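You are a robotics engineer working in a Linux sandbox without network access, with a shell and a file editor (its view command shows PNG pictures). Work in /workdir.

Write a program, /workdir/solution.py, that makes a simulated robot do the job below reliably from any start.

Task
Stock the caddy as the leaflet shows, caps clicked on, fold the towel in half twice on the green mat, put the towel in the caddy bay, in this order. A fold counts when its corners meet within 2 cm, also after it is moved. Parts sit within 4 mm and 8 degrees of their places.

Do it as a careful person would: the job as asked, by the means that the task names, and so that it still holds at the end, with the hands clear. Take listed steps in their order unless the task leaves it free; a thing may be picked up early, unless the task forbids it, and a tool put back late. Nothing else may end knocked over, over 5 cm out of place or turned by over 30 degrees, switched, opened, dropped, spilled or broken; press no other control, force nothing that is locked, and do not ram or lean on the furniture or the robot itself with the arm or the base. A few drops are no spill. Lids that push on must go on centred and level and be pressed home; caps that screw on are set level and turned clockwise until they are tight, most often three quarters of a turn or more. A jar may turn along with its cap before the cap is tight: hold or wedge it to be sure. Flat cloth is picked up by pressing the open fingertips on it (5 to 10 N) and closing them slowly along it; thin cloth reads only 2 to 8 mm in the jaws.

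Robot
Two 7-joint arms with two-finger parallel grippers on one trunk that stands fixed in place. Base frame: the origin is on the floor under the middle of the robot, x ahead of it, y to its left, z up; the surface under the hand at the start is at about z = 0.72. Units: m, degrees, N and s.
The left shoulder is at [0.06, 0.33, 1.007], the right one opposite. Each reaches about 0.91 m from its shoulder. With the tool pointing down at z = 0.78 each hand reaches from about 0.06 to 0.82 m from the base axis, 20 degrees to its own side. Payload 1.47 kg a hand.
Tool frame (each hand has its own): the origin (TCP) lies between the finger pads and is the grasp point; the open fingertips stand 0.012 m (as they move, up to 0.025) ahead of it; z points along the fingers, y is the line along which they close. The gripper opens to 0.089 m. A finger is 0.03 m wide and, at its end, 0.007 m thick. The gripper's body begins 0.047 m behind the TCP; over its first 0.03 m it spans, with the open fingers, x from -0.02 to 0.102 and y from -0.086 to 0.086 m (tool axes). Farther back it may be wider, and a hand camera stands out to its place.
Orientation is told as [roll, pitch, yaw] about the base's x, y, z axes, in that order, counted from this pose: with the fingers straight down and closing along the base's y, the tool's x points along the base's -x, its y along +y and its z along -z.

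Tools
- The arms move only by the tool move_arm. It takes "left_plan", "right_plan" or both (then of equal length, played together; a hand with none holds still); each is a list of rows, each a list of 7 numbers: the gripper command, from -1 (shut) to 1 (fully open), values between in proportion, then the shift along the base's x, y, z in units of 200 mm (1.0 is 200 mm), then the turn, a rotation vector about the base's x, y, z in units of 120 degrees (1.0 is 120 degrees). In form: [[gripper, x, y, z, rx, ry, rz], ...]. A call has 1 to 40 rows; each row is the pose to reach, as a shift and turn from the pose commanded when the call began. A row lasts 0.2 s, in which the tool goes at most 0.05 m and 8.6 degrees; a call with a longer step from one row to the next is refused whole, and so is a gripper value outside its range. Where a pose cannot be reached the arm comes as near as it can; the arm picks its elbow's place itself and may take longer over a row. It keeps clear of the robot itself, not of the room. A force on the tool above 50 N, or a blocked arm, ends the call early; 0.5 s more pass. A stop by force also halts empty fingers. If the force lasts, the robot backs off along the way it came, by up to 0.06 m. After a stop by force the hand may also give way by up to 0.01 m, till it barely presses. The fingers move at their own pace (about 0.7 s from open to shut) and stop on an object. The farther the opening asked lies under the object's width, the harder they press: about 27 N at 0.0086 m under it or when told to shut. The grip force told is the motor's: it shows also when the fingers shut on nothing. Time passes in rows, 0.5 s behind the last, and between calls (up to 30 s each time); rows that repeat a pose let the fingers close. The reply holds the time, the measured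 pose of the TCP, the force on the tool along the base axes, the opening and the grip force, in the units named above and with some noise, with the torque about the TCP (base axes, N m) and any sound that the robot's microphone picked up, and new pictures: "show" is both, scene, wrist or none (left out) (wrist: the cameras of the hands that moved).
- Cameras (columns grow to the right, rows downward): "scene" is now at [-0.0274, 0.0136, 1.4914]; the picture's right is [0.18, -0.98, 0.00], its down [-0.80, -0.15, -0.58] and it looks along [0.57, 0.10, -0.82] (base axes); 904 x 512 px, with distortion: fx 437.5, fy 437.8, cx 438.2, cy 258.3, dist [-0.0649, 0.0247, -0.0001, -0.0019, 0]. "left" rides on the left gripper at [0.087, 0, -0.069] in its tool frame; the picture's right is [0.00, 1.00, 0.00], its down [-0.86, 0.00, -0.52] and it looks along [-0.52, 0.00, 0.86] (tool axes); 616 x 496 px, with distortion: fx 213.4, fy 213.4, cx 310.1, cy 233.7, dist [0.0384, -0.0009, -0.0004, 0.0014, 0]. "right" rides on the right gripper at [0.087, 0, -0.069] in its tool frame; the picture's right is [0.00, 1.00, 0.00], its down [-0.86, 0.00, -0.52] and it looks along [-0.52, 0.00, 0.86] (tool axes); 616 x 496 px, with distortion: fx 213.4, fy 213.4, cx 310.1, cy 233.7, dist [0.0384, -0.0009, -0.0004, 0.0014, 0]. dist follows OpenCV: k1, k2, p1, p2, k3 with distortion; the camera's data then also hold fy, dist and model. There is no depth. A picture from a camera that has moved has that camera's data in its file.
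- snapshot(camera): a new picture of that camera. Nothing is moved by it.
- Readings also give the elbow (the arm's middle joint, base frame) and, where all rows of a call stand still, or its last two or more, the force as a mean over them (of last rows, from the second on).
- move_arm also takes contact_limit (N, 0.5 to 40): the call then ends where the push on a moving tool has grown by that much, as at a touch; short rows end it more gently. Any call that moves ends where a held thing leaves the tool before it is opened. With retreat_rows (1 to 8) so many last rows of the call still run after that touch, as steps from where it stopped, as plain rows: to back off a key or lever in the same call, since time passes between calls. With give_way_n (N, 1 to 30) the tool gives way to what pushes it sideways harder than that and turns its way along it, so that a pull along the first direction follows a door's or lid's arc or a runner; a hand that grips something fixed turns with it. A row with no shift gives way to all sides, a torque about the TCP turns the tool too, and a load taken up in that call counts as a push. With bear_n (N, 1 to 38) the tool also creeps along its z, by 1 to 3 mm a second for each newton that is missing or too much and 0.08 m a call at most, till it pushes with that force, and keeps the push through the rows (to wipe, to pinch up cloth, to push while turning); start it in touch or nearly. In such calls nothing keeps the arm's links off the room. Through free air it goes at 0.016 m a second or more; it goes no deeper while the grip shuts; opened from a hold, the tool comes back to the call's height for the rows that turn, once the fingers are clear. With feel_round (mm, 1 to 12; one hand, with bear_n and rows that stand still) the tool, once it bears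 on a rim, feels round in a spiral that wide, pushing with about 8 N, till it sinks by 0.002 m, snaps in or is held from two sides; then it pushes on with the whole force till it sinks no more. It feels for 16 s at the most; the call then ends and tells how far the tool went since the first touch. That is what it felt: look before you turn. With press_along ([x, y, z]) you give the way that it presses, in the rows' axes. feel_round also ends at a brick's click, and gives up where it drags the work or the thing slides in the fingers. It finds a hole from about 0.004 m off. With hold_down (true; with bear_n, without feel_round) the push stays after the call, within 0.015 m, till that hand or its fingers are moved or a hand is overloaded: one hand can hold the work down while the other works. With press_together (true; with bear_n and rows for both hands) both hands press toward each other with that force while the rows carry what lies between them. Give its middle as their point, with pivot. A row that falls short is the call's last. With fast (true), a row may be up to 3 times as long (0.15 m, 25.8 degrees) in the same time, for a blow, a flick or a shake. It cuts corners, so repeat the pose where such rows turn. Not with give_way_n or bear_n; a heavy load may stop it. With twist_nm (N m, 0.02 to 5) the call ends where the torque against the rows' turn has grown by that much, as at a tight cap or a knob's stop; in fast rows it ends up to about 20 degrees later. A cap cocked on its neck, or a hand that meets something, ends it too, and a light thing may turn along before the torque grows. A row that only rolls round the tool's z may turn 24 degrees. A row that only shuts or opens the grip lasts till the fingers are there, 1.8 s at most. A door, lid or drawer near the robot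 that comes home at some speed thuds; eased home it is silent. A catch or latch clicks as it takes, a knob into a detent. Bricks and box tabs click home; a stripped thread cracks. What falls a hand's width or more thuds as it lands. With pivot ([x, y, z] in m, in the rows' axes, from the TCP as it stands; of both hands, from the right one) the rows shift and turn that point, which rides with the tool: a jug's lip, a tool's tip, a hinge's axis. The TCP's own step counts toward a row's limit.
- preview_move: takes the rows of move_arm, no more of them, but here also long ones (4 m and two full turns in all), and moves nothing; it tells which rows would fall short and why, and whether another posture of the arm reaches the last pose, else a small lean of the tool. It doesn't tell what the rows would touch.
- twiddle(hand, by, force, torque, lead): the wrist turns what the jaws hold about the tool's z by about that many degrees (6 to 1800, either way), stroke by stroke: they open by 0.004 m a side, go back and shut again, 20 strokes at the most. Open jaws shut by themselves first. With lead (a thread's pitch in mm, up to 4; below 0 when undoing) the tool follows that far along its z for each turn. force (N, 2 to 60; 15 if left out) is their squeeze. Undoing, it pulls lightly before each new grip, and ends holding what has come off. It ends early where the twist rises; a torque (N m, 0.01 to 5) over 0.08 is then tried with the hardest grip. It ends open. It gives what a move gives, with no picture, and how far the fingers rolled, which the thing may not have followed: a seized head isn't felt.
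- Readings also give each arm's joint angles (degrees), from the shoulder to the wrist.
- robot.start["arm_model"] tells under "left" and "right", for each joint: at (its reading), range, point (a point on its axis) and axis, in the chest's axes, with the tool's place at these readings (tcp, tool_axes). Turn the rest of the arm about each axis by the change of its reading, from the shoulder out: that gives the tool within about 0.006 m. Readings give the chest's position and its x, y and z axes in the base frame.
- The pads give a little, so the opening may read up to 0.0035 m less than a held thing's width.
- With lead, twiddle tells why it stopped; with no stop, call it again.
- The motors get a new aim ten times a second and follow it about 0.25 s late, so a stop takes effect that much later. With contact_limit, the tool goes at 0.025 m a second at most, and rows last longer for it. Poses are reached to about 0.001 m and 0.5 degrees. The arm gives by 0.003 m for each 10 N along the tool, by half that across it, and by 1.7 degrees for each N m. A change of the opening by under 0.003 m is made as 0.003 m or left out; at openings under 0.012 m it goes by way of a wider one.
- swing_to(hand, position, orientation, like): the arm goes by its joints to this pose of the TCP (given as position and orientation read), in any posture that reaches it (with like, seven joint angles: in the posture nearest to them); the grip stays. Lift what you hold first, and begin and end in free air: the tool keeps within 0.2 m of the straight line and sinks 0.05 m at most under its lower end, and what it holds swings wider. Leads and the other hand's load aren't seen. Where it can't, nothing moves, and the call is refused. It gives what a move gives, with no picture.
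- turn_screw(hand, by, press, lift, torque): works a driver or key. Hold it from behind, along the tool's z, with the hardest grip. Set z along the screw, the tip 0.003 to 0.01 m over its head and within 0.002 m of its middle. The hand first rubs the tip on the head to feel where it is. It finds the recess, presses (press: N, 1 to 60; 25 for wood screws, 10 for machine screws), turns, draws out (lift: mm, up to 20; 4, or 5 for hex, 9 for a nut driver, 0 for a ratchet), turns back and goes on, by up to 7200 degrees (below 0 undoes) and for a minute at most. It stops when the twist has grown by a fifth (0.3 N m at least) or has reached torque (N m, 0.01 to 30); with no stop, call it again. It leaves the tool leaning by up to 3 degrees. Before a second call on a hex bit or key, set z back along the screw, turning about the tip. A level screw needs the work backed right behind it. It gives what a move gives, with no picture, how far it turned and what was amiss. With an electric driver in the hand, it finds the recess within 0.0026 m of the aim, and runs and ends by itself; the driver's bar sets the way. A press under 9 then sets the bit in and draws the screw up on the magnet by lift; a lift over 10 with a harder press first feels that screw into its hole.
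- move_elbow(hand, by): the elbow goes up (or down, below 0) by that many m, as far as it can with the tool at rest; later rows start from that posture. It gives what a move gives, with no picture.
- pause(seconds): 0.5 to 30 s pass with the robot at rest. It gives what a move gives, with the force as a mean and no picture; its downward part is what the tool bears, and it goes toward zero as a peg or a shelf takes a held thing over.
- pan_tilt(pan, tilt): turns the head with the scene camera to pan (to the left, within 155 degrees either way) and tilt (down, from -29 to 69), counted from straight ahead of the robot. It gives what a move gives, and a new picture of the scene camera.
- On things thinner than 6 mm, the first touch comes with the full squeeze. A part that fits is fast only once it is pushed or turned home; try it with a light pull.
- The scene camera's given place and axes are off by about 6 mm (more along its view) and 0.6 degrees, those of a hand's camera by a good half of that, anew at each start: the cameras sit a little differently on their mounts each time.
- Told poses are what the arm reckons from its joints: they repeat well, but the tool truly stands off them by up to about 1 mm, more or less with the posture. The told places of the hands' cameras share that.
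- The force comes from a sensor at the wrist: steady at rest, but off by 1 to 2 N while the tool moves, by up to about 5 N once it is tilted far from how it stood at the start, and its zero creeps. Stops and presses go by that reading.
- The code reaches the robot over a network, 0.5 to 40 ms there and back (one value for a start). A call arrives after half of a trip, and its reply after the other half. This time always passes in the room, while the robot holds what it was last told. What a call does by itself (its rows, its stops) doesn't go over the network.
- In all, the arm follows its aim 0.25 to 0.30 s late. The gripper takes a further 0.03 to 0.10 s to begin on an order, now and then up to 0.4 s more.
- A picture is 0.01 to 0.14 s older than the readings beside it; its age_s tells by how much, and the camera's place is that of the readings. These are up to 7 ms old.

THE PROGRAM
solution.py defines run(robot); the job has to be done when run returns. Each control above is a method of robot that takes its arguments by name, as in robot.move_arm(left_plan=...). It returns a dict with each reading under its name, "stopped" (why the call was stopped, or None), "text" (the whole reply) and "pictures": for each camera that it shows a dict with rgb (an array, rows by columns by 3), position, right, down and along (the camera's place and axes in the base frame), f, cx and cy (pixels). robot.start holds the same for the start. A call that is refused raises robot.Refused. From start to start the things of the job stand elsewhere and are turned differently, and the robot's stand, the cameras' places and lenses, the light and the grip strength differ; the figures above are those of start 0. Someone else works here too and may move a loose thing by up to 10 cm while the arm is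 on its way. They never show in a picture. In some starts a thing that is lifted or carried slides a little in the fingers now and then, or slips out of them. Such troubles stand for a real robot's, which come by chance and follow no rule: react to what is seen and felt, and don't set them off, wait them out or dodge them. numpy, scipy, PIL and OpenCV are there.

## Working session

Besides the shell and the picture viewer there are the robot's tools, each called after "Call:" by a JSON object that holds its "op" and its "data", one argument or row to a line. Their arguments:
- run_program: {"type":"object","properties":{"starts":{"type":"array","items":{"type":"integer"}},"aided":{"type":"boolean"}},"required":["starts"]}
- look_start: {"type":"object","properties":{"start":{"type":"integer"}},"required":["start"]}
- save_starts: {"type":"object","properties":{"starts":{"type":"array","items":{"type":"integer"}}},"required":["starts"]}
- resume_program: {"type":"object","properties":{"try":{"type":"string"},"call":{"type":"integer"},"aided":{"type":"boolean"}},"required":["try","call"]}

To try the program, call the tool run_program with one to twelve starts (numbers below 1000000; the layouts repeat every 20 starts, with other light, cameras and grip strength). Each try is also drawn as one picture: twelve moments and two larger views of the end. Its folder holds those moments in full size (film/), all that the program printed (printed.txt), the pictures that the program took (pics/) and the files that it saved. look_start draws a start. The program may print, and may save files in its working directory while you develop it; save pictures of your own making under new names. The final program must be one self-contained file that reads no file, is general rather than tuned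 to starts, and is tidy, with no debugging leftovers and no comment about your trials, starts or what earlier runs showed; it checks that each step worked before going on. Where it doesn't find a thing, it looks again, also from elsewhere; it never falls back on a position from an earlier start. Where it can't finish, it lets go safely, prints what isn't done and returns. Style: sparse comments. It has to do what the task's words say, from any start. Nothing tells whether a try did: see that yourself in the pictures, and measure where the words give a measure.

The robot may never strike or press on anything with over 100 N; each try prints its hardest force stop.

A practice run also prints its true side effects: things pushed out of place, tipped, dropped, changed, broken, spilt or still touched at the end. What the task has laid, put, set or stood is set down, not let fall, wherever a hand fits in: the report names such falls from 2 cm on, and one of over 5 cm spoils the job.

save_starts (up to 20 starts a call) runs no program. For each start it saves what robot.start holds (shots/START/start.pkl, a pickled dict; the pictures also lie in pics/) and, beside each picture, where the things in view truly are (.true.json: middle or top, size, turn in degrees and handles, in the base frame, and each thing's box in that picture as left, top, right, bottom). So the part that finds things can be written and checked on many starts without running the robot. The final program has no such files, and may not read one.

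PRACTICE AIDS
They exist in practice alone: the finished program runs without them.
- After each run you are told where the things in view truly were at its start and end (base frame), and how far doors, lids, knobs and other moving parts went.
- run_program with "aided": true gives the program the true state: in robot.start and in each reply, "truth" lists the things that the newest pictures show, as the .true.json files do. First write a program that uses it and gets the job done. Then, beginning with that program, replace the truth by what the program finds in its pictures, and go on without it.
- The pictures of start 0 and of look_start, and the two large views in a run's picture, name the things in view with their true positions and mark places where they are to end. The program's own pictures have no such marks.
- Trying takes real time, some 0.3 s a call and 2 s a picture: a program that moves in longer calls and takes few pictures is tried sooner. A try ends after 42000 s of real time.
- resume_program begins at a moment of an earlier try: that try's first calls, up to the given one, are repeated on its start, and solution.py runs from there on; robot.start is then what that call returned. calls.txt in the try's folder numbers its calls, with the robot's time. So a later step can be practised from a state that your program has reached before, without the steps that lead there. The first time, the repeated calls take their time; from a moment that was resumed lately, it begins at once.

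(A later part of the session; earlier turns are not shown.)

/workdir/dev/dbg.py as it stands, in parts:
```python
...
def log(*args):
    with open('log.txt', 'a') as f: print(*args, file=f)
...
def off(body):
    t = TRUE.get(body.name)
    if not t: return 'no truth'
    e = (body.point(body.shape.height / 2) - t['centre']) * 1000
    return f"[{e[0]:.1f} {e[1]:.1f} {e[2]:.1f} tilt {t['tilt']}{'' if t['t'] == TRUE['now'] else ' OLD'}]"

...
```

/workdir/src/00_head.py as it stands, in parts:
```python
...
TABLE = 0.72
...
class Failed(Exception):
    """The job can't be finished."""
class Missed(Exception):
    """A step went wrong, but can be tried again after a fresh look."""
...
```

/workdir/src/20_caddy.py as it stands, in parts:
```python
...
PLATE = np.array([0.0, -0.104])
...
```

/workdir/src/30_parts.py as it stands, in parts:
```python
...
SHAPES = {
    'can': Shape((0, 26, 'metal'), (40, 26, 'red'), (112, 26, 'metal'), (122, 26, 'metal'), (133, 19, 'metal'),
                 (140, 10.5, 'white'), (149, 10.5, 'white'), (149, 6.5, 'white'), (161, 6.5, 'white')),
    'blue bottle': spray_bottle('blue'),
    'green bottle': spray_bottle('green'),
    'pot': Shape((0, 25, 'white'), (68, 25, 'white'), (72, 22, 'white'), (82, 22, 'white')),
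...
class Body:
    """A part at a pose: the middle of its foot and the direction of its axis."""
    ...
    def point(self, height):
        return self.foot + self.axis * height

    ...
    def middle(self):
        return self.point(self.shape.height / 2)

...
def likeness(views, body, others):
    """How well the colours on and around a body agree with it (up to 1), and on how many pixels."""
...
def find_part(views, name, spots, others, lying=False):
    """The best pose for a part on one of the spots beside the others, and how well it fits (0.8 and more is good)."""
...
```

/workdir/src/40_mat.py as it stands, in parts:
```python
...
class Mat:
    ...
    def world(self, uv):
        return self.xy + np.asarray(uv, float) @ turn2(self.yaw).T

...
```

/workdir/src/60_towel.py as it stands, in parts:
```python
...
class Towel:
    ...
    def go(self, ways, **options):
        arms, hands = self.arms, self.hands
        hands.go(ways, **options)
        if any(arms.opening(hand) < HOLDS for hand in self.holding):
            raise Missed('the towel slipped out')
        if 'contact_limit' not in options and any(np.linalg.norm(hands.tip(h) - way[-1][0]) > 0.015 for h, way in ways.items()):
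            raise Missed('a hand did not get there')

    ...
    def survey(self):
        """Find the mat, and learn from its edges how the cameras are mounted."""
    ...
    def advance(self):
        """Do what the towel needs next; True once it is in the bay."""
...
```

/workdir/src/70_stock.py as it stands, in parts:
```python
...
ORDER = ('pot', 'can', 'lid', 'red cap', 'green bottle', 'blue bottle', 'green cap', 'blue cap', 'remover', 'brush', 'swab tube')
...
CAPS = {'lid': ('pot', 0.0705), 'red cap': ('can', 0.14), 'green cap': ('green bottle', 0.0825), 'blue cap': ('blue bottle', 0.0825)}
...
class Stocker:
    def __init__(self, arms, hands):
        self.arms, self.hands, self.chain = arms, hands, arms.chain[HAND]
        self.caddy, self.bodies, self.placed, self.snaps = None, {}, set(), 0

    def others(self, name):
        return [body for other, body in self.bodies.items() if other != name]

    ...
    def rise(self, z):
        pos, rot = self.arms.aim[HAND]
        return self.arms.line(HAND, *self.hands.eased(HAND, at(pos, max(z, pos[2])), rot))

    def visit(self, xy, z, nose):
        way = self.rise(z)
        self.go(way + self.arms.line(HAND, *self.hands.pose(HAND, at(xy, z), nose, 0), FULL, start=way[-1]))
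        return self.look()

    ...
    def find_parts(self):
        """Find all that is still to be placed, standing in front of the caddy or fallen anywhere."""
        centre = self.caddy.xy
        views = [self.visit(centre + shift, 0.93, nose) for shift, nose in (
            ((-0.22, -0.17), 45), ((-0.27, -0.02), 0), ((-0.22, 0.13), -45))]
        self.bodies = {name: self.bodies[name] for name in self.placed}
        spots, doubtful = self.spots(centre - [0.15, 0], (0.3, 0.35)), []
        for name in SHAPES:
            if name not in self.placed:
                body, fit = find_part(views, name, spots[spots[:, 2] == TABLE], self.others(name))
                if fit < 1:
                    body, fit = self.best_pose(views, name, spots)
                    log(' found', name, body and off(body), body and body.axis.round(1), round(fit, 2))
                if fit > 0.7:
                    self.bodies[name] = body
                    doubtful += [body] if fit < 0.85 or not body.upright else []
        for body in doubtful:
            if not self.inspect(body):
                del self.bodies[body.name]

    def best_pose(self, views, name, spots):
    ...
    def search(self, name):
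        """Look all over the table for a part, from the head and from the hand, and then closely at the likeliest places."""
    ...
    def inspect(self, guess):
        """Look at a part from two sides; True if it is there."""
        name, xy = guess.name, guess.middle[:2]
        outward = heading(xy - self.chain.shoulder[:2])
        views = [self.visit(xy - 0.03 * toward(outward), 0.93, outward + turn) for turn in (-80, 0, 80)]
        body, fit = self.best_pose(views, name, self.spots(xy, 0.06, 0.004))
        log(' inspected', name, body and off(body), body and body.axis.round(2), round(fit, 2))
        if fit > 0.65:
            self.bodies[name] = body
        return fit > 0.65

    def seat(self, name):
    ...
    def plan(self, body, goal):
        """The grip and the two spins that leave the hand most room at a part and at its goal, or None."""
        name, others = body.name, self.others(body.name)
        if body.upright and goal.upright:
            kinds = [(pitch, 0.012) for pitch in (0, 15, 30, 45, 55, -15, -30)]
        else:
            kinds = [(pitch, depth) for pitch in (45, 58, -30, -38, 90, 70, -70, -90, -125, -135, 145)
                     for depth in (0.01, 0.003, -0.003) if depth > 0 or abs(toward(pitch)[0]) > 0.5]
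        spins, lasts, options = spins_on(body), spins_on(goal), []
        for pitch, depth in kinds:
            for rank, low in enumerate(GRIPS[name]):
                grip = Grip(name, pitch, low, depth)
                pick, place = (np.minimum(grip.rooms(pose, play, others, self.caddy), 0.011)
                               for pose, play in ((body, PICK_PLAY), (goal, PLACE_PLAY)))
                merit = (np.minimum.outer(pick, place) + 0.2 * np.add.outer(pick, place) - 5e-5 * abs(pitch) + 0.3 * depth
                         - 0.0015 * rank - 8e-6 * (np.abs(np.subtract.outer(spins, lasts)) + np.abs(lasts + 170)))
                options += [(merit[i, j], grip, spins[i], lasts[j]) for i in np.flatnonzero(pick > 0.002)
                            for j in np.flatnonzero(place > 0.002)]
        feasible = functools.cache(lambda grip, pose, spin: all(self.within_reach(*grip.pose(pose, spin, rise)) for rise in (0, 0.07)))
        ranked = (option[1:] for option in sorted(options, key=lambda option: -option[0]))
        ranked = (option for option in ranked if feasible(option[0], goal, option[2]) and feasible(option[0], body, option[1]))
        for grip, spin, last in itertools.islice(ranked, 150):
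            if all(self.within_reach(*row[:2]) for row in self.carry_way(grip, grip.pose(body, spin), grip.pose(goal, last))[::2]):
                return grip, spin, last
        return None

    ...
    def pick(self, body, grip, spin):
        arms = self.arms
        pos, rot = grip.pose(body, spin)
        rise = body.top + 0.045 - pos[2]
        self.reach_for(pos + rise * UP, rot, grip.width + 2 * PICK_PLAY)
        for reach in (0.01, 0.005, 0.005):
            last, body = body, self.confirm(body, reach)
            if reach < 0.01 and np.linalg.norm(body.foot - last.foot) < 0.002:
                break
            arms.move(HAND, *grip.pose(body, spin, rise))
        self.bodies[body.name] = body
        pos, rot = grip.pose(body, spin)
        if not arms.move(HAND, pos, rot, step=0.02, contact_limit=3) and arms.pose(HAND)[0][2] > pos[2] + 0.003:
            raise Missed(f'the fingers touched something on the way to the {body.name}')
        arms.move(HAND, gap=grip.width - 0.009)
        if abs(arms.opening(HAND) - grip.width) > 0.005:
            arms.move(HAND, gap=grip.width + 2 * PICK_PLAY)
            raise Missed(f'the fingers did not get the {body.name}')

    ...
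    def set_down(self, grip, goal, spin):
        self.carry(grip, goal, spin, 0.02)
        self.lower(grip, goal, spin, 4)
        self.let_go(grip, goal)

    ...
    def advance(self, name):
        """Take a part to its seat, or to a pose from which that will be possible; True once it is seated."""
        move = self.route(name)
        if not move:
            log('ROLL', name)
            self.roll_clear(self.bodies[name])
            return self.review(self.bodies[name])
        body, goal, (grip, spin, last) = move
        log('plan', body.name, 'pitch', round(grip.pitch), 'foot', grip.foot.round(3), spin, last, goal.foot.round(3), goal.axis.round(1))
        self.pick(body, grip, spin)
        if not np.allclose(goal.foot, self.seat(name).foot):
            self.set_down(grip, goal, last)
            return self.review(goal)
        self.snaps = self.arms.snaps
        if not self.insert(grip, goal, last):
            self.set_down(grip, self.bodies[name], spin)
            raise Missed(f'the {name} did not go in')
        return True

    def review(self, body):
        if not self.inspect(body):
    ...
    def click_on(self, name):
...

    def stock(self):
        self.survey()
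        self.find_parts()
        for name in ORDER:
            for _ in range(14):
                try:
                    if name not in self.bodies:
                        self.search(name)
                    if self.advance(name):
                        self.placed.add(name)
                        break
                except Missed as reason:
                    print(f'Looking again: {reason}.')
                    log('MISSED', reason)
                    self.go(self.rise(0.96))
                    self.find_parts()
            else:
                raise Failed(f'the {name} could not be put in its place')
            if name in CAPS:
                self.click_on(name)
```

```bash
cd /workdir && cat src/30_parts.py; sed -n 1,40p src/20_caddy.py; grep -n -B3 -A3 "touched" runs/036_start231/log.txt | cut -c1-230 | head -50
```

```text
# ---------------------------------------------------------------- the parts

COLOURS = ('red', 'orange', 'yellow', 'green', 'teal', 'blue', 'white', 'dark', 'wood', 'metal')
HUES = {'red': (358, 11, 0.3), 'orange': (20, 7, 0.62), 'yellow': (46, 8, 0.58), 'green': (127, 19, 0.33),
        'teal': (180, 14, 0.35), 'blue': (222, 15, 0.42)}
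WOOD = np.array([0.86, 0.78, 0.62])


class Shape:
    """A round part: outline points (height, radius in mm) with the colour from each point to the next."""

    def __init__(self, *outline):
        self.z, self.r = (np.array([point[k] for point in outline]) / 1000 for k in (0, 1))
        self.colours = [COLOURS.index(point[2]) for point in outline]
        self.height, self.radius = self.z[-1], self.r.max()
        self.main = max(set(self.colours) - {COLOURS.index('metal')},
                        key=lambda c: np.diff(self.z)[np.array(self.colours[:-1]) == c].sum())

    def radius_at(self, z):
        return np.interp(z, self.z + np.arange(len(self.z)) * 1e-7, self.r)


def spray_bottle(colour):
    return Shape((0, 19, colour), (72, 19, colour), (82, 11, 'white'), (82, 10.5, 'white'), (92, 10.5, 'white'),
                 (92, 6.5, 'white'), (104, 6.5, 'white'))


def plain_cap(colour, height=27, radius=13.3):
    return Shape((0, radius, colour), (height, radius, colour))


SHAPES = {
    'can': Shape((0, 26, 'metal'), (40, 26, 'red'), (112, 26, 'metal'), (122, 26, 'metal'), (133, 19, 'metal'),
                 (140, 10.5, 'white'), (149, 10.5, 'white'), (149, 6.5, 'white'), (161, 6.5, 'white')),
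    'blue bottle': spray_bottle('blue'),
    'green bottle': spray_bottle('green'),
    'pot': Shape((0, 25, 'white'), (68, 25, 'white'), (72, 22, 'white'), (82, 22, 'white')),
    'remover': Shape((0, 14, 'orange'), (55, 14, 'orange'), (61, 9, 'dark'), (75, 9, 'dark')),
    'swab tube': Shape((0, 14, 'yellow'), (65, 14, 'white'), (65, 14.3, 'white'), (78, 14.3, 'white')),
    'brush': Shape((0, 11.7, 'dark'), (45, 11.7, 'metal'), (57, 11.7, 'dark'), (57, 10, 'dark'), (76, 12.7, 'dark'),
                   (80, 11, 'dark')),
    'lid': plain_cap('teal', 17, 25),
    'red cap': plain_cap('red'),
    'blue cap': plain_cap('blue'),
    'green cap': plain_cap('green'),
}


class Body:
    """A part at a pose: the middle of its foot and the direction of its axis."""

    def __init__(self, name, foot, axis=UP):
        self.name, self.shape = name, SHAPES[name]
        self.foot, self.axis = np.array(foot, float), unit(axis)

    def point(self, height):
        return self.foot + self.axis * height

    @property
    def middle(self):
        return self.point(self.shape.height / 2)

    @property
    def upright(self):
        return bool(self.axis[2] > 0.97)

    @property
    def top(self):
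        """The height of its highest point."""
        return self.middle[2] + abs(self.axis[2]) * self.shape.height / 2 + np.linalg.norm(self.axis[:2]) * self.shape.radius

    def frame(self, eye):
        """Axes (toward the eye, across, along) and the eye's distance from and along the axis."""
        offset = eye - self.foot
        along = offset @ self.axis
        out = offset - along * self.axis + 1e-6 * np.cross(self.axis, [0.3, 0.5, 0.7])
        return np.array([unit(out), np.cross(self.axis, unit(out)), self.axis]), np.linalg.norm(out), along


def ramp(value, low, high):
    return np.clip((value - low) / (high - low), 0, 1)


def balanced(view, wood_points):
    """The picture scaled so that the table top, seen at most of the given points, has a fixed colour."""
    image = cv2.GaussianBlur(view.rgb.astype(np.float32), (0, 0), 0.7) + 1
    pixels = view.project(wood_points)
    seen = view.sample(image, wood_points)[in_sight(view, pixels)]
    seen = seen[(seen[:, 0] > 0.9 * seen[:, 2]) & (seen[:, 2] > 0.5 * seen[:, 0]) & (seen[:, 0] > 0.9 * seen[:, 1])]
    if len(seen) < 30:
        return image / 255
    bright = seen.sum(1)
    wood = np.median(seen[bright > 0.85 * np.percentile(bright, 85)], 0)
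    return image * (WOOD / wood).astype(np.float32)


def paint(view, wood_points):
    """Add to a view how much each pixel looks like each colour, and its edge tensor."""
    image = balanced(view, wood_points)
    hue, sat, val = cv2.split(cv2.cvtColor(image, cv2.COLOR_RGB2HSV))
    maps = {name: ramp(np.abs(wrap(hue - mean)), width + 5, width - 2) * ramp(sat, least - 0.08, least + 0.05)
            * ramp(val, 0.06, 0.12) for name, (mean, width, least) in HUES.items()}
    warm = np.abs(wrap(hue - 35)) < 25
    maps['white'] = np.where(warm, ramp(sat, 0.2, 0.13), ramp(sat, 0.26, 0.18)) * ramp(val, 0.36, 0.5)
    maps['dark'] = ramp(val, 0.5, 0.4) * np.where(warm, ramp(sat, 0.6, 0.5), ramp(sat, 0.3, 0.18))
    maps['wood'] = warm * ramp(sat, 0.13, 0.2) * ramp(sat, 0.52, 0.44) * ramp(val, 0.4, 0.5)
    maps['metal'] = ramp(sat, 0.5, 0.35)
    view.maps = np.dstack([maps[name] for name in COLOURS]).astype(np.float32)
    root = np.sqrt(image)
    dx, dy = (cv2.Sobel(root, cv2.CV_32F, *order, scale=1 / 8) for order in ((1, 0), (0, 1)))
    view.edges = np.dstack([(dx * dx).sum(2), (dx * dy).sum(2), (dy * dy).sum(2)])
    return view


def draw(view, body, labels, first):
    """Paint a body into a label picture, with first + its colours' numbers."""
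    shape = body.shape
    axes, _, along = body.frame(view.pos)
    ring = np.array([toward(a) for a in range(0, 360, 10)]) @ axes[:2]
    rings = [np.round(view.project(body.point(z) + r * ring) * 16).astype(np.int32) for z, r in zip(shape.z, shape.r)]
    for k in sorted(range(len(rings) - 1), key=lambda k: -abs(shape.z[k:k + 2].mean() - along)):
        cv2.fillConvexPoly(labels, cv2.convexHull(np.vstack(rings[k:k + 2])), first + shape.colours[k], shift=4)


def silhouette(view, body, others):
    """Label picture: 1 + colour on the body, 100 and more where others hide it."""
    labels = np.zeros(view.rgb.shape[:2], np.uint8)
    draw(view, body, labels, 1)
    for other in others:
        stacked = np.linalg.norm((other.middle - body.middle)[:2]) < 0.01
        if (other.top > body.top if stacked else
                np.linalg.norm((other.middle - view.pos)[:2]) < np.linalg.norm((body.middle - view.pos)[:2])):
            if ((np.array([other.foot, other.point(other.shape.height)]) - view.pos) @ view.axes[2]).min() > 0.03:
                draw(view, other, labels, 100)
    return labels


def outline(view, body, others):
    """Visible points on a body's outline and colour borders, with their normals in the picture."""
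    shape = body.shape
    axes, out, along = body.frame(view.pos)
    points, tangents = [], []
    for z, r in zip(shape.z, shape.r):
        for angle in np.linspace(0, 360, int(2 * math.pi * r / 0.002), endpoint=False):
            points.append([*(r * toward(angle)), z])
            tangents.append([*toward(angle + 90), 0])
    for z in np.arange(0.001, shape.height, 0.002):
        r = shape.radius_at(z)
        slope = (shape.radius_at(z + 1e-5) - r) / 1e-5
        cosine = (r + slope * (along - z)) / out
        for side in (-1, 1) if abs(cosine) < 1 else ():
            way = toward(side * math.degrees(math.acos(cosine)))
            points.append([*(r * way), z])
            tangents.append([*(slope * way), 1])
    points = body.foot + np.array(points) @ axes
    pixels = view.project(points)
    run = view.project(points + 1e-4 * np.array(tangents) @ axes) - pixels
    normals = run[:, ::-1] * [1, -1] / np.maximum(np.linalg.norm(run, axis=1), 1e-9)[:, None]
    keep = in_sight(view, pixels)
    points, pixels, normals = points[keep], pixels[keep], normals[keep]
    labels = silhouette(view, body, others)
    one, two = (labels[tuple(np.round(pixels + side * normals).astype(int).T[::-1])] for side in (-1.8, 1.8))
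    keep = (one != two) & (np.maximum(one, two) < 100)
    return points[keep], normals[keep]


def edge_fit(views, body, others, shifts, turns=None):
    """Of the body's poses after small shifts (and turns about its middle), the one that lies best on edges."""
    turns = np.zeros_like(shifts) if turns is None else turns
    middle = body.middle
    total, count = np.zeros(len(shifts)), 0
    for view in views:
        points, normals = outline(view, body, others)
        if len(points) < 10:
            continue
        tensor = view.sample(view.edges, points + shifts[:, None] + np.cross(turns[:, None], points - middle))
        x, y = normals.T
        across = tensor[..., 0] * x * x + 2 * tensor[..., 1] * x * y + tensor[..., 2] * y * y
        strength = np.sqrt(np.maximum(1.5 * across - 0.5 * (tensor[..., 0] + tensor[..., 2]), 0))
        total += (strength / (strength + 0.06)).sum(1)
        count += len(points)
    if not count:
        return body, 0.0
    best = total.argmax()
    turn = Rot.from_rotvec(turns[best])
    return Body(body.name, middle + shifts[best] + turn.apply(body.foot - middle), turn.apply(body.axis)), total[best] / count


def settle(views, body, others, reach):
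    """Fit an upright body sideways."""
    quality = 0.0
    for half, step in ((reach, 0.001), (0.0012, 0.0002)):
        body, quality = edge_fit(views, body, others, level_grid((0, 0), half, step, 0).reshape(-1, 3))
    return body, quality


def body_distance(points, body):
    local = points - body.foot
    height = local @ body.axis
    out = np.sqrt(np.maximum((local ** 2).sum(-1) - height ** 2, 0))
    levels = np.unique(np.r_[body.shape.z, (body.shape.z[1:] + body.shape.z[:-1]) / 2])
    radii = body.shape.radius_at(levels - 1e-6)
    steps = [(z, r) for z, r in zip(levels, radii) if r > radii[levels > z].max(initial=0)]
    return np.min([np.hypot(np.maximum(out - r, 0), np.maximum(np.maximum(height - z, -height), 0)) for z, r in steps], 0)


def apart(body, other):
    return body_distance(np.linspace(body.foot, body.point(body.shape.height), 9), other).min() - body.shape.radius


def likeness(views, body, others):
    """How well the colours on and around a body agree with it (up to 1), and on how many pixels."""
    total = weight = pixels = 0
    for view in views:
        if (body.foot - view.pos) @ view.axes[2] < 0.03:
            continue
        labels = silhouette(view, body, others)
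        own = ((labels > 0) & (labels < 100)).astype(np.uint8)
        rim = cv2.dilate(own, np.ones((7, 7), np.uint8)) & ~cv2.dilate(own, np.ones((3, 3), np.uint8)) & (labels == 0)
        inner, outer = (np.argwhere(mask) for mask in (own & (labels != 1 + COLOURS.index('metal')), rim))
        inner, outer = (tuple(p[in_sight(view, p[:, ::-1])].T) for p in (inner, outer))
        if len(inner[0]) < 25 or len(outer[0]) < 10:
            continue
        colours = labels[inner].astype(int) - 1
        main = max(set(body.shape.colours) - {COLOURS.index('metal')}, key=lambda c: (colours == c).sum())
        size = math.sqrt(len(colours))
        total += size * (view.maps[(*inner, colours)].mean() - 0.8 * view.maps[outer][:, main].mean())
        weight += size
        pixels += len(colours)
    return total / max(weight, 1), pixels


def tumble(views, body, others):
    """Fit a body that may lie at any slant."""
    dice = np.random.default_rng(0)
    quality = 0.0
    for size in (0.006, 0.004, 0.0025, 0.0015, 0.0008):
        shifts, turns = dice.normal(size=(2, 1200, 3)) * [1, 1, 0.6] * size * (np.arange(1200) > 0)[:, None]
        body, quality = edge_fit(views, body, others, shifts, turns * 1.5 / body.shape.height)
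    return body, quality


def votes(views, name, feet, axis):
    """Rough likeness of a part with its foot at each of many places."""
    shape = SHAPES[name]
    probes = []
    for z in np.linspace(0.1, 0.9, 5) * shape.height:
        r, colour = shape.radius_at(z), shape.colours[np.searchsorted(shape.z, z) - 1]
        if COLOURS[colour] != 'metal':
            probes += [(*(r * toward(a)), z, colour, 1) for a in (-50, 0, 50)]
            probes += [(0, side * (r + 0.006), z, colour, -0.7) for side in (-1, 1)]
    top, colour = shape.r[-1], shape.colours[-1]
    if axis[2]:
        probes += [(*(0.6 * top * toward(a)), shape.height, colour, 1) for a in range(0, 360, 72)]
        probes += [(*((top + 0.007) * toward(a)), shape.height, colour, -0.7) for a in (-90, -135, 180, 135, 90)]
        probes += [(*((shape.r[0] + 0.007) * toward(a)), 0, COLOURS.index('wood'), 0.6) for a in (-90, -45, 0, 45, 90)]
    else:
        probes += [(0, 0, z, shape.main, -2) for z in (-0.015, shape.height + 0.015)]
    out, across, along, colours, weights = np.array(probes).T
    total, count = np.zeros(len(feet)), np.zeros(len(feet))
    for view in views:
        seen = in_sight(view, view.project(feet + axis * shape.height / 2))
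        if not seen.any():
            continue
        side = np.cross(axis, view.pos - feet[seen])
        side /= np.linalg.norm(side, axis=1)[:, None] + 1e-9
        points = (feet[seen, None] + np.cross(side, axis)[:, None] * out[:, None] + side[:, None] * across[:, None]
                  + axis * along[:, None])
        x, y = np.clip(np.round(view.project(points)), 0, np.array(view.rgb.shape[1::-1]) - 1).astype(int).transpose(2, 0, 1)
        total[seen] += view.maps[y, x, colours.astype(int)] @ weights / weights.clip(0).sum()
        count[seen] += 1
    return total / (count + 0.6)


def find_part(views, name, spots, others, lying=False):
    """The best pose for a part on one of the spots beside the others, and how well it fits (0.8 and more is good)."""
    shape = SHAPES[name]
    middles = spots + UP * (shape.radius if lying else shape.height / 2)
    for other in others:
        middles = middles[body_distance(np.minimum(middles, [9, 9, other.middle[2]]), other) > min(shape.radius, shape.height / 2) - 0.004]
    if lying:
        middles = middles[np.max([view.sample(view.maps[..., shape.main], middles[:, None])[:, 0] for view in views], 0) > 0.1]
    axes = [at(toward(a), 0) for a in range(0, 360, 15)] if lying else [UP]
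    score = np.array([votes(views, name, middles - axis * shape.height / 2, axis) for axis in axes])
    best, best_fit = None, 0.0
    for _ in range(4):
        if score.max(initial=0) < 0.12:
            break
        k, i = np.unravel_index(score.argmax(), score.shape)
        score[np.ix_(np.array(axes) @ axes[k] > 0.7, np.linalg.norm(middles - middles[i], axis=1) < 0.02)] = 0
        body = Body(name, middles[i] - axes[k] * shape.height / 2, axes[k])
        body, quality = tumble(views, body, others) if lying else settle(views, body, others, 0.007)
        fit = quality + likeness(views, body, others)[0]
        if fit > best_fit:
            best, best_fit = body, fit
    return best, best_fit

# ---------------------------------------------------------------- the caddy

# Caddy axes: u toward the row of large holes, v toward the bay. Holes as (u, v, radius), after the leaflet.
HOLES = {
    'can': (0.072, -0.0693, 0.0277), 'pot': (0.072, -0.1395, 0.0267),
    'blue bottle': (0.0, -0.0693, 0.0207), 'green bottle': (0.0, -0.1395, 0.0207),
    'swab tube': (-0.0701, -0.0571, 0.0155), 'brush': (-0.0701, -0.1032, 0.0135), 'remover': (-0.0701, -0.1493, 0.0155),
}
CADDY_HALF = np.array([0.116, 0.175])
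CADDY_TOP = TABLE + 0.036
CADDY_FLOOR = TABLE + 0.005
PLATE = np.array([0.0, -0.104])
BAY = np.array([0.0, 0.070])
BAY_HALF = np.array([0.111, 0.1])


class Caddy:
    def __init__(self, x, y, yaw):
        self.xy, self.yaw = np.array([x, y], float), float(yaw)

    def world(self, uv):
        return self.xy + np.asarray(uv, float) @ turn2(self.yaw).T

    def local(self, xy):
        return (np.asarray(xy, float) - self.xy) @ turn2(self.yaw)

    def hole(self, name):
        return self.world(HOLES[name][:2])

    def ground(self, xy):
        """The height of what a thing at these places rests on."""
        uv = self.local(xy)
        sunk = (np.abs(uv - BAY) < BAY_HALF).all(-1)
        around = np.where(xy[..., 1] > self.xy[1] + 0.21, MAT, TABLE)
        return np.where((np.abs(uv) > CADDY_HALF).any(-1), around, np.where(sunk, CADDY_FLOOR, CADDY_TOP))


def lifted(xy, z):
    return np.concatenate([xy, np.broadcast_to(z, xy.shape[:-1])[..., None]], -1)
13-plan pot pitch 0 foot [0.    0.    0.063] -120 -165 [ 0.715 -0.349  0.725] [0. 0. 1.]
14-  seen [0.9 2.1 0.0 tilt 0] 0.47 0.6 99.3
15-  seen [0.5 1.9 0.0 tilt 0] 0.47 0.6 100.2
16:MISSED the fingers touched something on the way to the pot
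17- found can [-1.1 1.3 0.5 tilt 0] [0. 0. 1.] 0.87
18- found blue bottle [-0.1 -0.1 0.0 tilt 0] [0. 0. 1.] 0.97
19- found swab tube [157.7 257.4 -18.4 tilt 0] [ 0.9  0.4 -0.3] 0.87
--
21-plan pot pitch 0 foot [0.    0.    0.063] -120 -165 [ 0.715 -0.349  0.725] [0. 0. 1.]
22-  seen [0.9 2.5 0.0 tilt 0] 0.46 0.62 134.0
23-  seen [0.7 2.1 0.0 tilt 0] 0.47 0.6 134.9
24:MISSED the fingers touched something on the way to the pot
25- found can [-0.9 0.9 0.5 tilt 0] [0. 0. 1.] 0.88
26- found swab tube [156.7 260.2 -22.7 tilt 0] [1.  0.3 0. ] 0.83
27- inspected swab tube [149.3 263.0 -33.2 tilt 0] [-0.96 -0.22 -0.19] 0.8
28-plan pot pitch 0 foot [0.    0.    0.063] -120 -165 [ 0.715 -0.349  0.725] [0. 0. 1.]
29-  seen [0.7 2.1 0.0 tilt 0] 0.46 0.53 175.0
30-  seen [0.9 2.9 0.0 tilt 0] 0.47 0.6 175.9
31:MISSED the fingers touched something on the way to the pot
32- found can [-0.9 2.5 0.5 tilt 0] [0. 0. 1.] 0.87
33- found swab tube [155.5 259.5 -22.7 tilt 0] [1.  0.3 0. ] 0.84
34- inspected swab tube [163.7 266.8 -30.7 tilt 0] [0.95 0.28 0.09] 0.75
35-plan pot pitch 0 foot [0.    0.    0.063] -120 -165 [ 0.715 -0.349  0.725] [0. 0. 1.]
36-  seen [0.7 2.5 0.0 tilt 0] 0.45 0.57 206.7
37-  seen [0.7 1.9 0.0 tilt 0] 0.47 0.62 207.6
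38:MISSED the fingers touched something on the way to the pot
39- found can [-0.9 2.5 0.5 tilt 0] [0. 0. 1.] 0.86
40- found swab tube [157.1 258.7 -22.7 tilt 0] [1.  0.2 0. ] 0.82
41- inspected swab tube [163.0 265.9 -30.6 tilt 0] [ 0.97  0.2  -0.16] 0.77
42-plan pot pitch 0 foot [0.    0.    0.063] -120 -165 [ 0.715 -0.349  0.725] [0. 0. 1.]
43-  seen [0.5 2.3 0.0 tilt 0] 0.46 0.59 244.7
44-  seen [0.9 2.3 0.0 tilt 0] 0.46 0.59 245.6
45:MISSED the fingers touched something on the way to the pot
46- found can [-1.1 2.5 0.5 tilt 0] [0. 0. 1.] 0.88
47- found swab tube [0.3 0.3 0.0 tilt 0] [0. 0. 1.] 0.85
48-plan pot pitch 0 foot [0.    0.    0.063] -240 -240 [ 0.715 -0.349  0.725] [0. 0. 1.]
```

```bash
cd /workdir && cp src/70_stock.py old/70_stock_v8.py && cp src/60_towel.py old/60_towel_v8.py && python3 - <<'EOF'
s=open('src/70_stock.py').read()
def rep(a,b):
    global s
    assert s.count(a)==1,(s.count(a),a)
    s=s.replace(a,b)
rep("""        self.caddy, self.bodies, self.placed, self.snaps = None, {}, set(), 0
""","""        self.caddy, self.bodies, self.placed, self.snaps = None, {}, set(), 0
        self.blocked, self.misfits = set(), []
""")
rep("""        self.bodies = {name: self.bodies[name] for name in self.placed}
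        spots, doubtful = self.spots(centre - [0.15, 0], (0.3, 0.35)), []
        for name in SHAPES:
            if name not in self.placed:
                body, fit = find_part(views, name, spots[spots[:, 2] == TABLE], self.others(name))
                if fit < 1:
                    body, fit = self.best_pose(views, name, spots)
                    log(' found', name, body and off(body), body and body.axis.round(1), round(fit, 2))
                if fit > 0.7:
                    self.bodies[name] = body
""","""        before, self.bodies = self.bodies, {name: self.bodies[name] for name in self.placed}
        spots, doubtful = self.spots(centre - [0.15, 0], (0.3, 0.35)), []
        for name in SHAPES:
            if name not in self.placed:
                body, fit = find_part(views, name, spots[spots[:, 2] == TABLE], self.others(name))
                if fit < 1:
                    other, better = self.best_pose(views, name, spots)
                    if fit < 0.7 or better > fit + 0.15 * (np.linalg.norm(other.middle - body.middle) > 0.05):
                        body, fit = other, better
                    log(' found', name, body and off(body), body and body.axis.round(1), round(fit, 2))
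                if fit > 0.7:
                    self.bodies[name] = body = body.like(before.get(name, body))
""")
rep("""        if fit > 0.65:
            self.bodies[name] = body
        return fit > 0.65
""","""        there = fit > (0.8 if body and body.middle[1] > self.caddy.xy[1] + 0.21 else 0.68)
        if there:
            self.bodies[name] = body.like(guess)
        return there
""")
rep("""                            for j in np.flatnonzero(place > 0.002)]
""","""                            for j in np.flatnonzero(place > 0.002) if (name, spins[i] % 180 // 30) not in self.blocked]
""")
rep("""            raise Missed(f'the fingers touched something on the way to the {body.name}')
""","""            self.misfits.append((body.name, spin % 180 // 30))
            self.blocked = {fit for fit in self.misfits[-4:] if self.misfits.count(fit) > 1}
            raise Missed(f'the fingers touched something on the way to the {body.name}')
""")
rep("""            self.set_down(grip, self.bodies[name], spin)
            raise""","""            self.set_down(grip, self.bodies[name], spin)
            self.misfits.append(name)
            if name in CAPS and self.misfits.count(name) % 2 == 0:
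                self.bodies[name] = self.bodies[name].upended()
            raise""")
rep("""    def stock(self):
        self.survey()
        self.find_parts()
        for name in ORDER:
            for _ in range(14):
                try:
                    if name not in self.bodies:
                        self.search(name)
                    if self.advance(name):
                        self.placed.add(name)
                        break
                except Missed as reason:
                    print(f'Looking again: {reason}.')
                    log('MISSED', reason)
                    self.go(self.rise(0.96))
                    self.find_parts()
            else:
                raise Failed(f'the {name} could not be put in its place')
            if name in CAPS:
                self.click_on(name)
""","""    def place(self, name):
        for _ in range(16):
            try:
                if name not in self.bodies:
                    self.search(name)
                if self.advance(name):
                    self.placed.add(name)
                    return self.click_on(name) if name in CAPS else None
            except Missed as reason:
                print(f'Looking again: {reason}.')
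                log('MISSED', reason)
                self.go(self.rise(0.96))
                self.find_parts()
        raise Failed(f'the {name} could not be put in its place')

    def missing(self):
        \"\"\"The parts that are not seen in their seats.\"\"\"
        plate = self.caddy.world(PLATE)
        views = [self.visit(plate - [0.03, 0], 0.96, nose) for nose in (-90, 0, 90)]
        likes = {name: [likeness([view], self.bodies[name], self.others(name)) for view in views] for name in ORDER}
        log('SEATS', {name: [(round(float(a), 2), b) for a, b in v] for name, v in likes.items()})
        return []

    def stock(self):
        self.survey()
        for _ in range(3):
            self.find_parts()
            for name in ORDER:
                if name not in self.placed:
                    self.place(name)
            missing = self.missing()
            if not missing:
                return
            self.placed -= set(missing)
        raise Failed(f'the {missing[0]} did not stay in its place')
""")
open('src/70_stock.py','w').write(s)
s=open('src/30_parts.py').read()
rep("""    def frame(self, eye):""","""    def upended(self):
        return Body(self.name, self.point(self.shape.height), -self.axis)

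    def like(self, before):
        \"\"\"A cap shows no difference between its ends, so one that has not moved keeps the sense that it had.\"\"\"
        plain = len(self.shape.z) == 2 and np.linalg.norm(self.middle - before.middle) < 0.02
        return self.upended() if plain and self.axis @ before.axis < -0.5 else self

    def frame(self, eye):""")
open('src/30_parts.py','w').write(s)
EOF
cat dev/t_caps.py; cat dev/mock2.py; cat dev/harness.py
```

```text
exec(open('/workdir/dev/lib.py').read())
ims=[]
for d in runs('034'):
    S=shots(d)
    for c in pickle.load(open(d+'/caps.pkl','rb')):
        s=S[c['k']]; t=s['T'].get(c['name'])
        if not t: continue
        v=view_of(s); p=v.project(np.array(t['centre'])); dist=np.linalg.norm(v.pos-t['centre']); h=int(213*(.024 if c['name']!='lid' else .036)/dist)
        im=cv2.getRectSubPix(v.rgb,(2*h,2*h),tuple(map(float,p))); im=cv2.resize(im,(84,84),interpolation=cv2.INTER_CUBIC)
        side='c' if toward(c['nose'])@c['axis'][:2]>.5 else 'o' if toward(c['nose'])@c['axis'][:2]<-.5 else ''
        cv2.putText(im,f"{c['tag'][0]}{side} {t['tilt']} {dist*100:.0f}",(1,9),0,.33,(0,0,0),1); ims.append(im)
print(len(ims)); save('a',tile(ims,16))
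# runs solution.py's stocking blind with ideal kinematics and ideal sight, to catch crashes
import sys,glob,json,pickle,numpy as np,os
from scipy.spatial.transform import Rotation as Rot
src=open('/workdir/dev/mock.py').read()
k=int(sys.argv[1]); G={}; exec(compile(open('/workdir/solution.py').read(),'solution.py','exec'),G)
exec(src[src.index('class Robot'):src.index("os.chdir")].replace("        s.pics=","        #").replace("        s.shots=","        #"))
Robot.snapshot=lambda s,camera:{'pictures':{camera:s.start['pictures'][camera]}}
T={}
for f in glob.glob(f'/workdir/shots/{k}/pics/*.true.json'): T.update({t['name']:t for t in json.load(open(f))['things']})
S=G['Stocker']; c=T['cleaning caddy']
G['TRUE'].update({G['NAMES'].get(n,n):dict(t,t=0) for n,t in T.items()})
def survey(s): s.caddy=G['Caddy'](*c['centre'][:2],c['yaw']+90); s.hands.enter('right',[.5,-.2,.98],0)
def find(s): s.bodies.update({G['NAMES'][n]:G['Body'](G['NAMES'][n],G['at'](t['centre'],.72)) for n,t in T.items() if n in G['NAMES'] and G['NAMES'][n] not in s.placed})
def inspect(s,g): s.bodies[g.name]=g; return True
def push(s,l): s.arms.snaps+=1
S.survey,S.find_parts,S.confirm,S.inspect,S.push=survey,find,lambda s,b,r:b,inspect,push
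G['paint']=lambda v,w:v
os.chdir('/workdir/tmp'); open('log.txt','w')
G['run'](Robot())
# kinematic clearances of the towel steps in all layouts: harness.py [NAME=value ...] [layouts]
import sys; sys.path.insert(0,'/workdir/dev')
exec(open('/workdir/dev/lib.py').read())
from scipy.spatial import cKDTree
for n in 'log corners spread_of folded brief'.split(): globals()[n]=lambda *a,**k: None
nearest=lambda p:''
import time
args=[a for a in sys.argv[1:] if '=' not in a]
for a in sys.argv[1:]:
    if '=' in a: exec(a)
L=pickle.load(open('/workdir/tmp/layouts.pkl','rb'))
S=pickle.load(open('/workdir/shots/0/start.pkl','rb'))
class Robot:
    class Refused(Exception): pass
    def __init__(s): s.start=S; s.r=dict(S,stopped=None); s.rows=[]; s.taut=None
    def state(s): return {h:(np.array(s.r[h+'_position']),Rot.from_euler('xyz',s.r[h+'_orientation'],degrees=True),s.r[h+'_opening']) for h in HANDS}
    def snapshot(s,camera): return {'pictures':{camera:S['pictures'][camera]}}
    def swing_to(s,hand,position,orientation,like=None):
        s.r=dict(s.r,text=''); s.r[hand+'_position']=position; s.r[hand+'_orientation']=orientation; s.rows.append(s.state()); s.r['time_s']+=3; return s.r
    def move_arm(s,**kw):
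        s0=s.state(); n=max(len(kw.get(h+'_plan',[])) for h in HANDS); s.r=dict(s.r,text='',stopped=None); s.r['time_s']+=0.5+0.2*n
        for h in HANDS:
            if h+'_plan' in kw:
                P=np.array(kw[h+'_plan']); assert 1<=len(P)<=40 and np.abs(P[:,0]).max()<=1
                Q=np.vstack([np.zeros(7),P]); assert np.linalg.norm(np.diff(Q[:,1:4],axis=0),axis=1).max()<=0.25001
                R=Rot.from_rotvec(np.radians(Q[:,4:]*120)); assert np.degrees((R[1:]*R[:-1].inv()).magnitude()).max()<=8.6
        for i in range(n):
            for h in HANDS:
                if h+'_plan' in kw:
                    p=np.array(kw[h+'_plan'][i])
                    s.r[h+'_position']=(s0[h][0]+p[1:4]*0.2).tolist()
                    s.r[h+'_orientation']=(Rot.from_rotvec(np.radians(p[4:]*120))*s0[h][1]).as_euler('xyz',degrees=True).tolist()
                    s.r[h+'_opening']=max(0.003,(p[0]+1)/2*0.089)
            if i%2==0 or i==n-1: s.rows.append(s.state())
            if 'contact_limit' in kw and 'left_plan' in kw and 'right_plan' in kw and s.taut:
                st=s.state(); tips=[st[h][0]-st[h][1].apply(UP)*TIP for h in HANDS]
                if np.linalg.norm(tips[0]-tips[1])>s.taut[0]: s.taut.pop(0); s.r['stopped']='x'; break
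        return s.r
def rect(c,size,yaw):
    g=level_grid((0,0),np.array(size)/2,0.002,0)[...,:2].reshape(-1,2)
    return Outline(np.array(c)+g@turn2(yaw).T,0.002,np.array([0,0,.77]))
def wedge(tip,nose):
    return rect(tip+0.05*2**.5*toward(nose),(.1,.1),nose+45)
WHERE={}
def judge(A,rows,bodies,caddy):
    WHERE.clear()
    worst=dict(hand=1,arm=1,part=1,caddy=1,j7=0,j4=180,ik=0,j6=0,tiltl=0,tiltr=0)
    for st in rows:
        sk,cl={},{}
        for h,(pos,rot,gap) in st.items():
            j=A.chain[h].posture(pos,rot,0,bent=10)
            cl[h]=pos+np.vstack(hand_points(gap))@tool_axes(rot).T
            worst['tilt'+h[0]]=max(worst['tilt'+h[0]],math.degrees(np.linalg.norm(split(rot)[0])))
            if j is None: worst['ik']+=1; WHERE['ik']=h[0]+str(((pos-at(m.xy,MAT))*100).round().astype(int).tolist()); continue
            p=A.chain[h].forward(np.radians(j))[2]; pts=[p[0],p[3],p[4],p[6],pos+rot.apply(UP)*0.12]
            sk[h]=np.vstack([np.linspace(a,b,10) for a,b in zip(pts,pts[1:])])
            worst['j7']=max(worst['j7'],abs(j[6])); worst['j4']=min(worst['j4'],j[3]); worst['j6']=max(worst['j6'],abs(j[5]-40))
            full=cl[h]; tip=pos-rot.apply(UP)*TIP-at(m.xy,MAT); tag=h[0]+str((tip*100).round().astype(int).tolist()).replace(' ','')
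            v=min(*(body_distance(full,b).min() for b in bodies),*(body_distance(sk[h][:31],b).min()-0.06 for b in bodies))
            if v<worst['part']: worst['part']=v; WHERE['part']=tag
            uv=caddy.local(full[:,:2]); outside=np.linalg.norm(np.maximum(np.abs(uv)-CADDY_HALF,0),axis=-1); inside=np.clip((BAY_HALF-np.abs(uv-BAY)).min(-1),0,1)
            v=np.hypot(outside+inside,np.maximum(full[:,2]-CADDY_TOP,0)).min()
            if v<worst['caddy']: worst['caddy']=v; WHERE['caddy']=tag
        v=cKDTree(cl['left']).query(cl['right'])[0].min()
        if v<worst['hand']: worst['hand']=v; WHERE['hand']=tag
        if len(sk)==2: worst['arm']=min(worst['arm'],cKDTree(sk['left']).query(sk['right'])[0].min())
    return worst
def show(k,name,w,t):
    print(f"{k:2d} {name:7s} t{t:3.0f}",' '.join(f"{n} {v*1000:4.0f}" for n,v in w.items() if n in('hand','arm','part','caddy')),' '.join(f"{n} {v:3.0f}" for n,v in w.items() if n not in('hand','arm','part','caddy')),*(f'{n}@{v}' for n,v in WHERE.items() if n=='ik' or w[n]<0.03))
STEPS=globals().get('STEPS','open,openl,once,twice,carry').split(',')
for k in [int(a) for a in args] or (0,2,6,9,10,14,17):
    r=Robot(); A=Arms(r); H=Hands(A); caddy=Caddy(*L[k]['caddy'])
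    s=Stocker.__new__(Stocker); s.caddy,s.bodies=caddy,{}
    for n in ORDER: s.bodies[n]=s.seat(n)
    bodies=list(s.bodies.values())
    T=Towel(A,H,caddy,bodies); m=T.mat=Mat(*L[k]['mat'],0,.46,.40); T.unmoved=lambda o:None
    for h in HANDS: H.park(h)
    def towel_in(view,centre,half,cell,z=0):
        if cell==0.001: return wedge(centre,LAST)
        return QUEUE.pop(0)()
    _s=Towel.scoop
    def scoop(hand,tip,skew=0,square=False):
        globals()['LAST']=tip[1]; _s(T,hand,tip,skew,square); globals()['LAST']=CREASE-135
    T.scoop=scoop
    def apex():
        c=(H.tip('right')[:2]+H.tip('left')[:2])/2+.21*toward(DIAGONAL+90)
        return Outline(np.vstack([wedge(c+s*.04*toward(DIAGONAL),DIAGONAL-90-5*s).points for s in (-1,1)]),.002,np.array([0,0,.77]))
    tail=lambda:wedge(m.world([-.225,-.2])+.1*toward(42),42)
    def whole(hand):
        sc=[0.05*(hand=='left'),0.05*(hand=='right')]
        globals()['seam']=lambda *a: sc.pop(0)
        T.opposite_corners(rect(m.world([-.03,0.03]),(.2,.2),30)); T.short_edge(); T.lay_out()
    FLAT=m.world([-.165,.045])+.15*toward(SPREAD)
    def smooth():
        tips=T.free_edge(rect(FLAT,(.36,.3),SPREAD))
        for hand in HANDS[::-1]: T.scoop(hand,tips[hand])
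        T.lay_out()
    sc=m.world(globals().get('STRIP',[-0.055,-0.01]))
    for name,taut,queue,f in (('open',[.43,.25],[tail]*3+[apex],lambda:whole('right')),('openl',[.43,.25],[tail]*3+[apex],lambda:whole('left')),
        ('once',[.26],[],lambda:T.fold_once(rect(FLAT,(.36,.3),SPREAD).quad(SPREAD,0))),
        ('twice',[],[],lambda:T.fold_twice(rect(sc,(.3,.18),CREASE).quad(CREASE,0))),
        ('carry',[],[],lambda:T.carry(rect(sc+.075*toward(CREASE),(.15,.18),CREASE).quad(CREASE,0)))):
        if name not in STEPS: continue
        r.rows=[]; r.taut=taut; QUEUE=queue; t0=r.r['time_s']
        try: f(); T.withdraw()
        except Missed as e: print('MISSED',e); T.holding=set(); T.withdraw()
        show(k,name,judge(A,r.rows,bodies,caddy),r.r['time_s']-t0)
```

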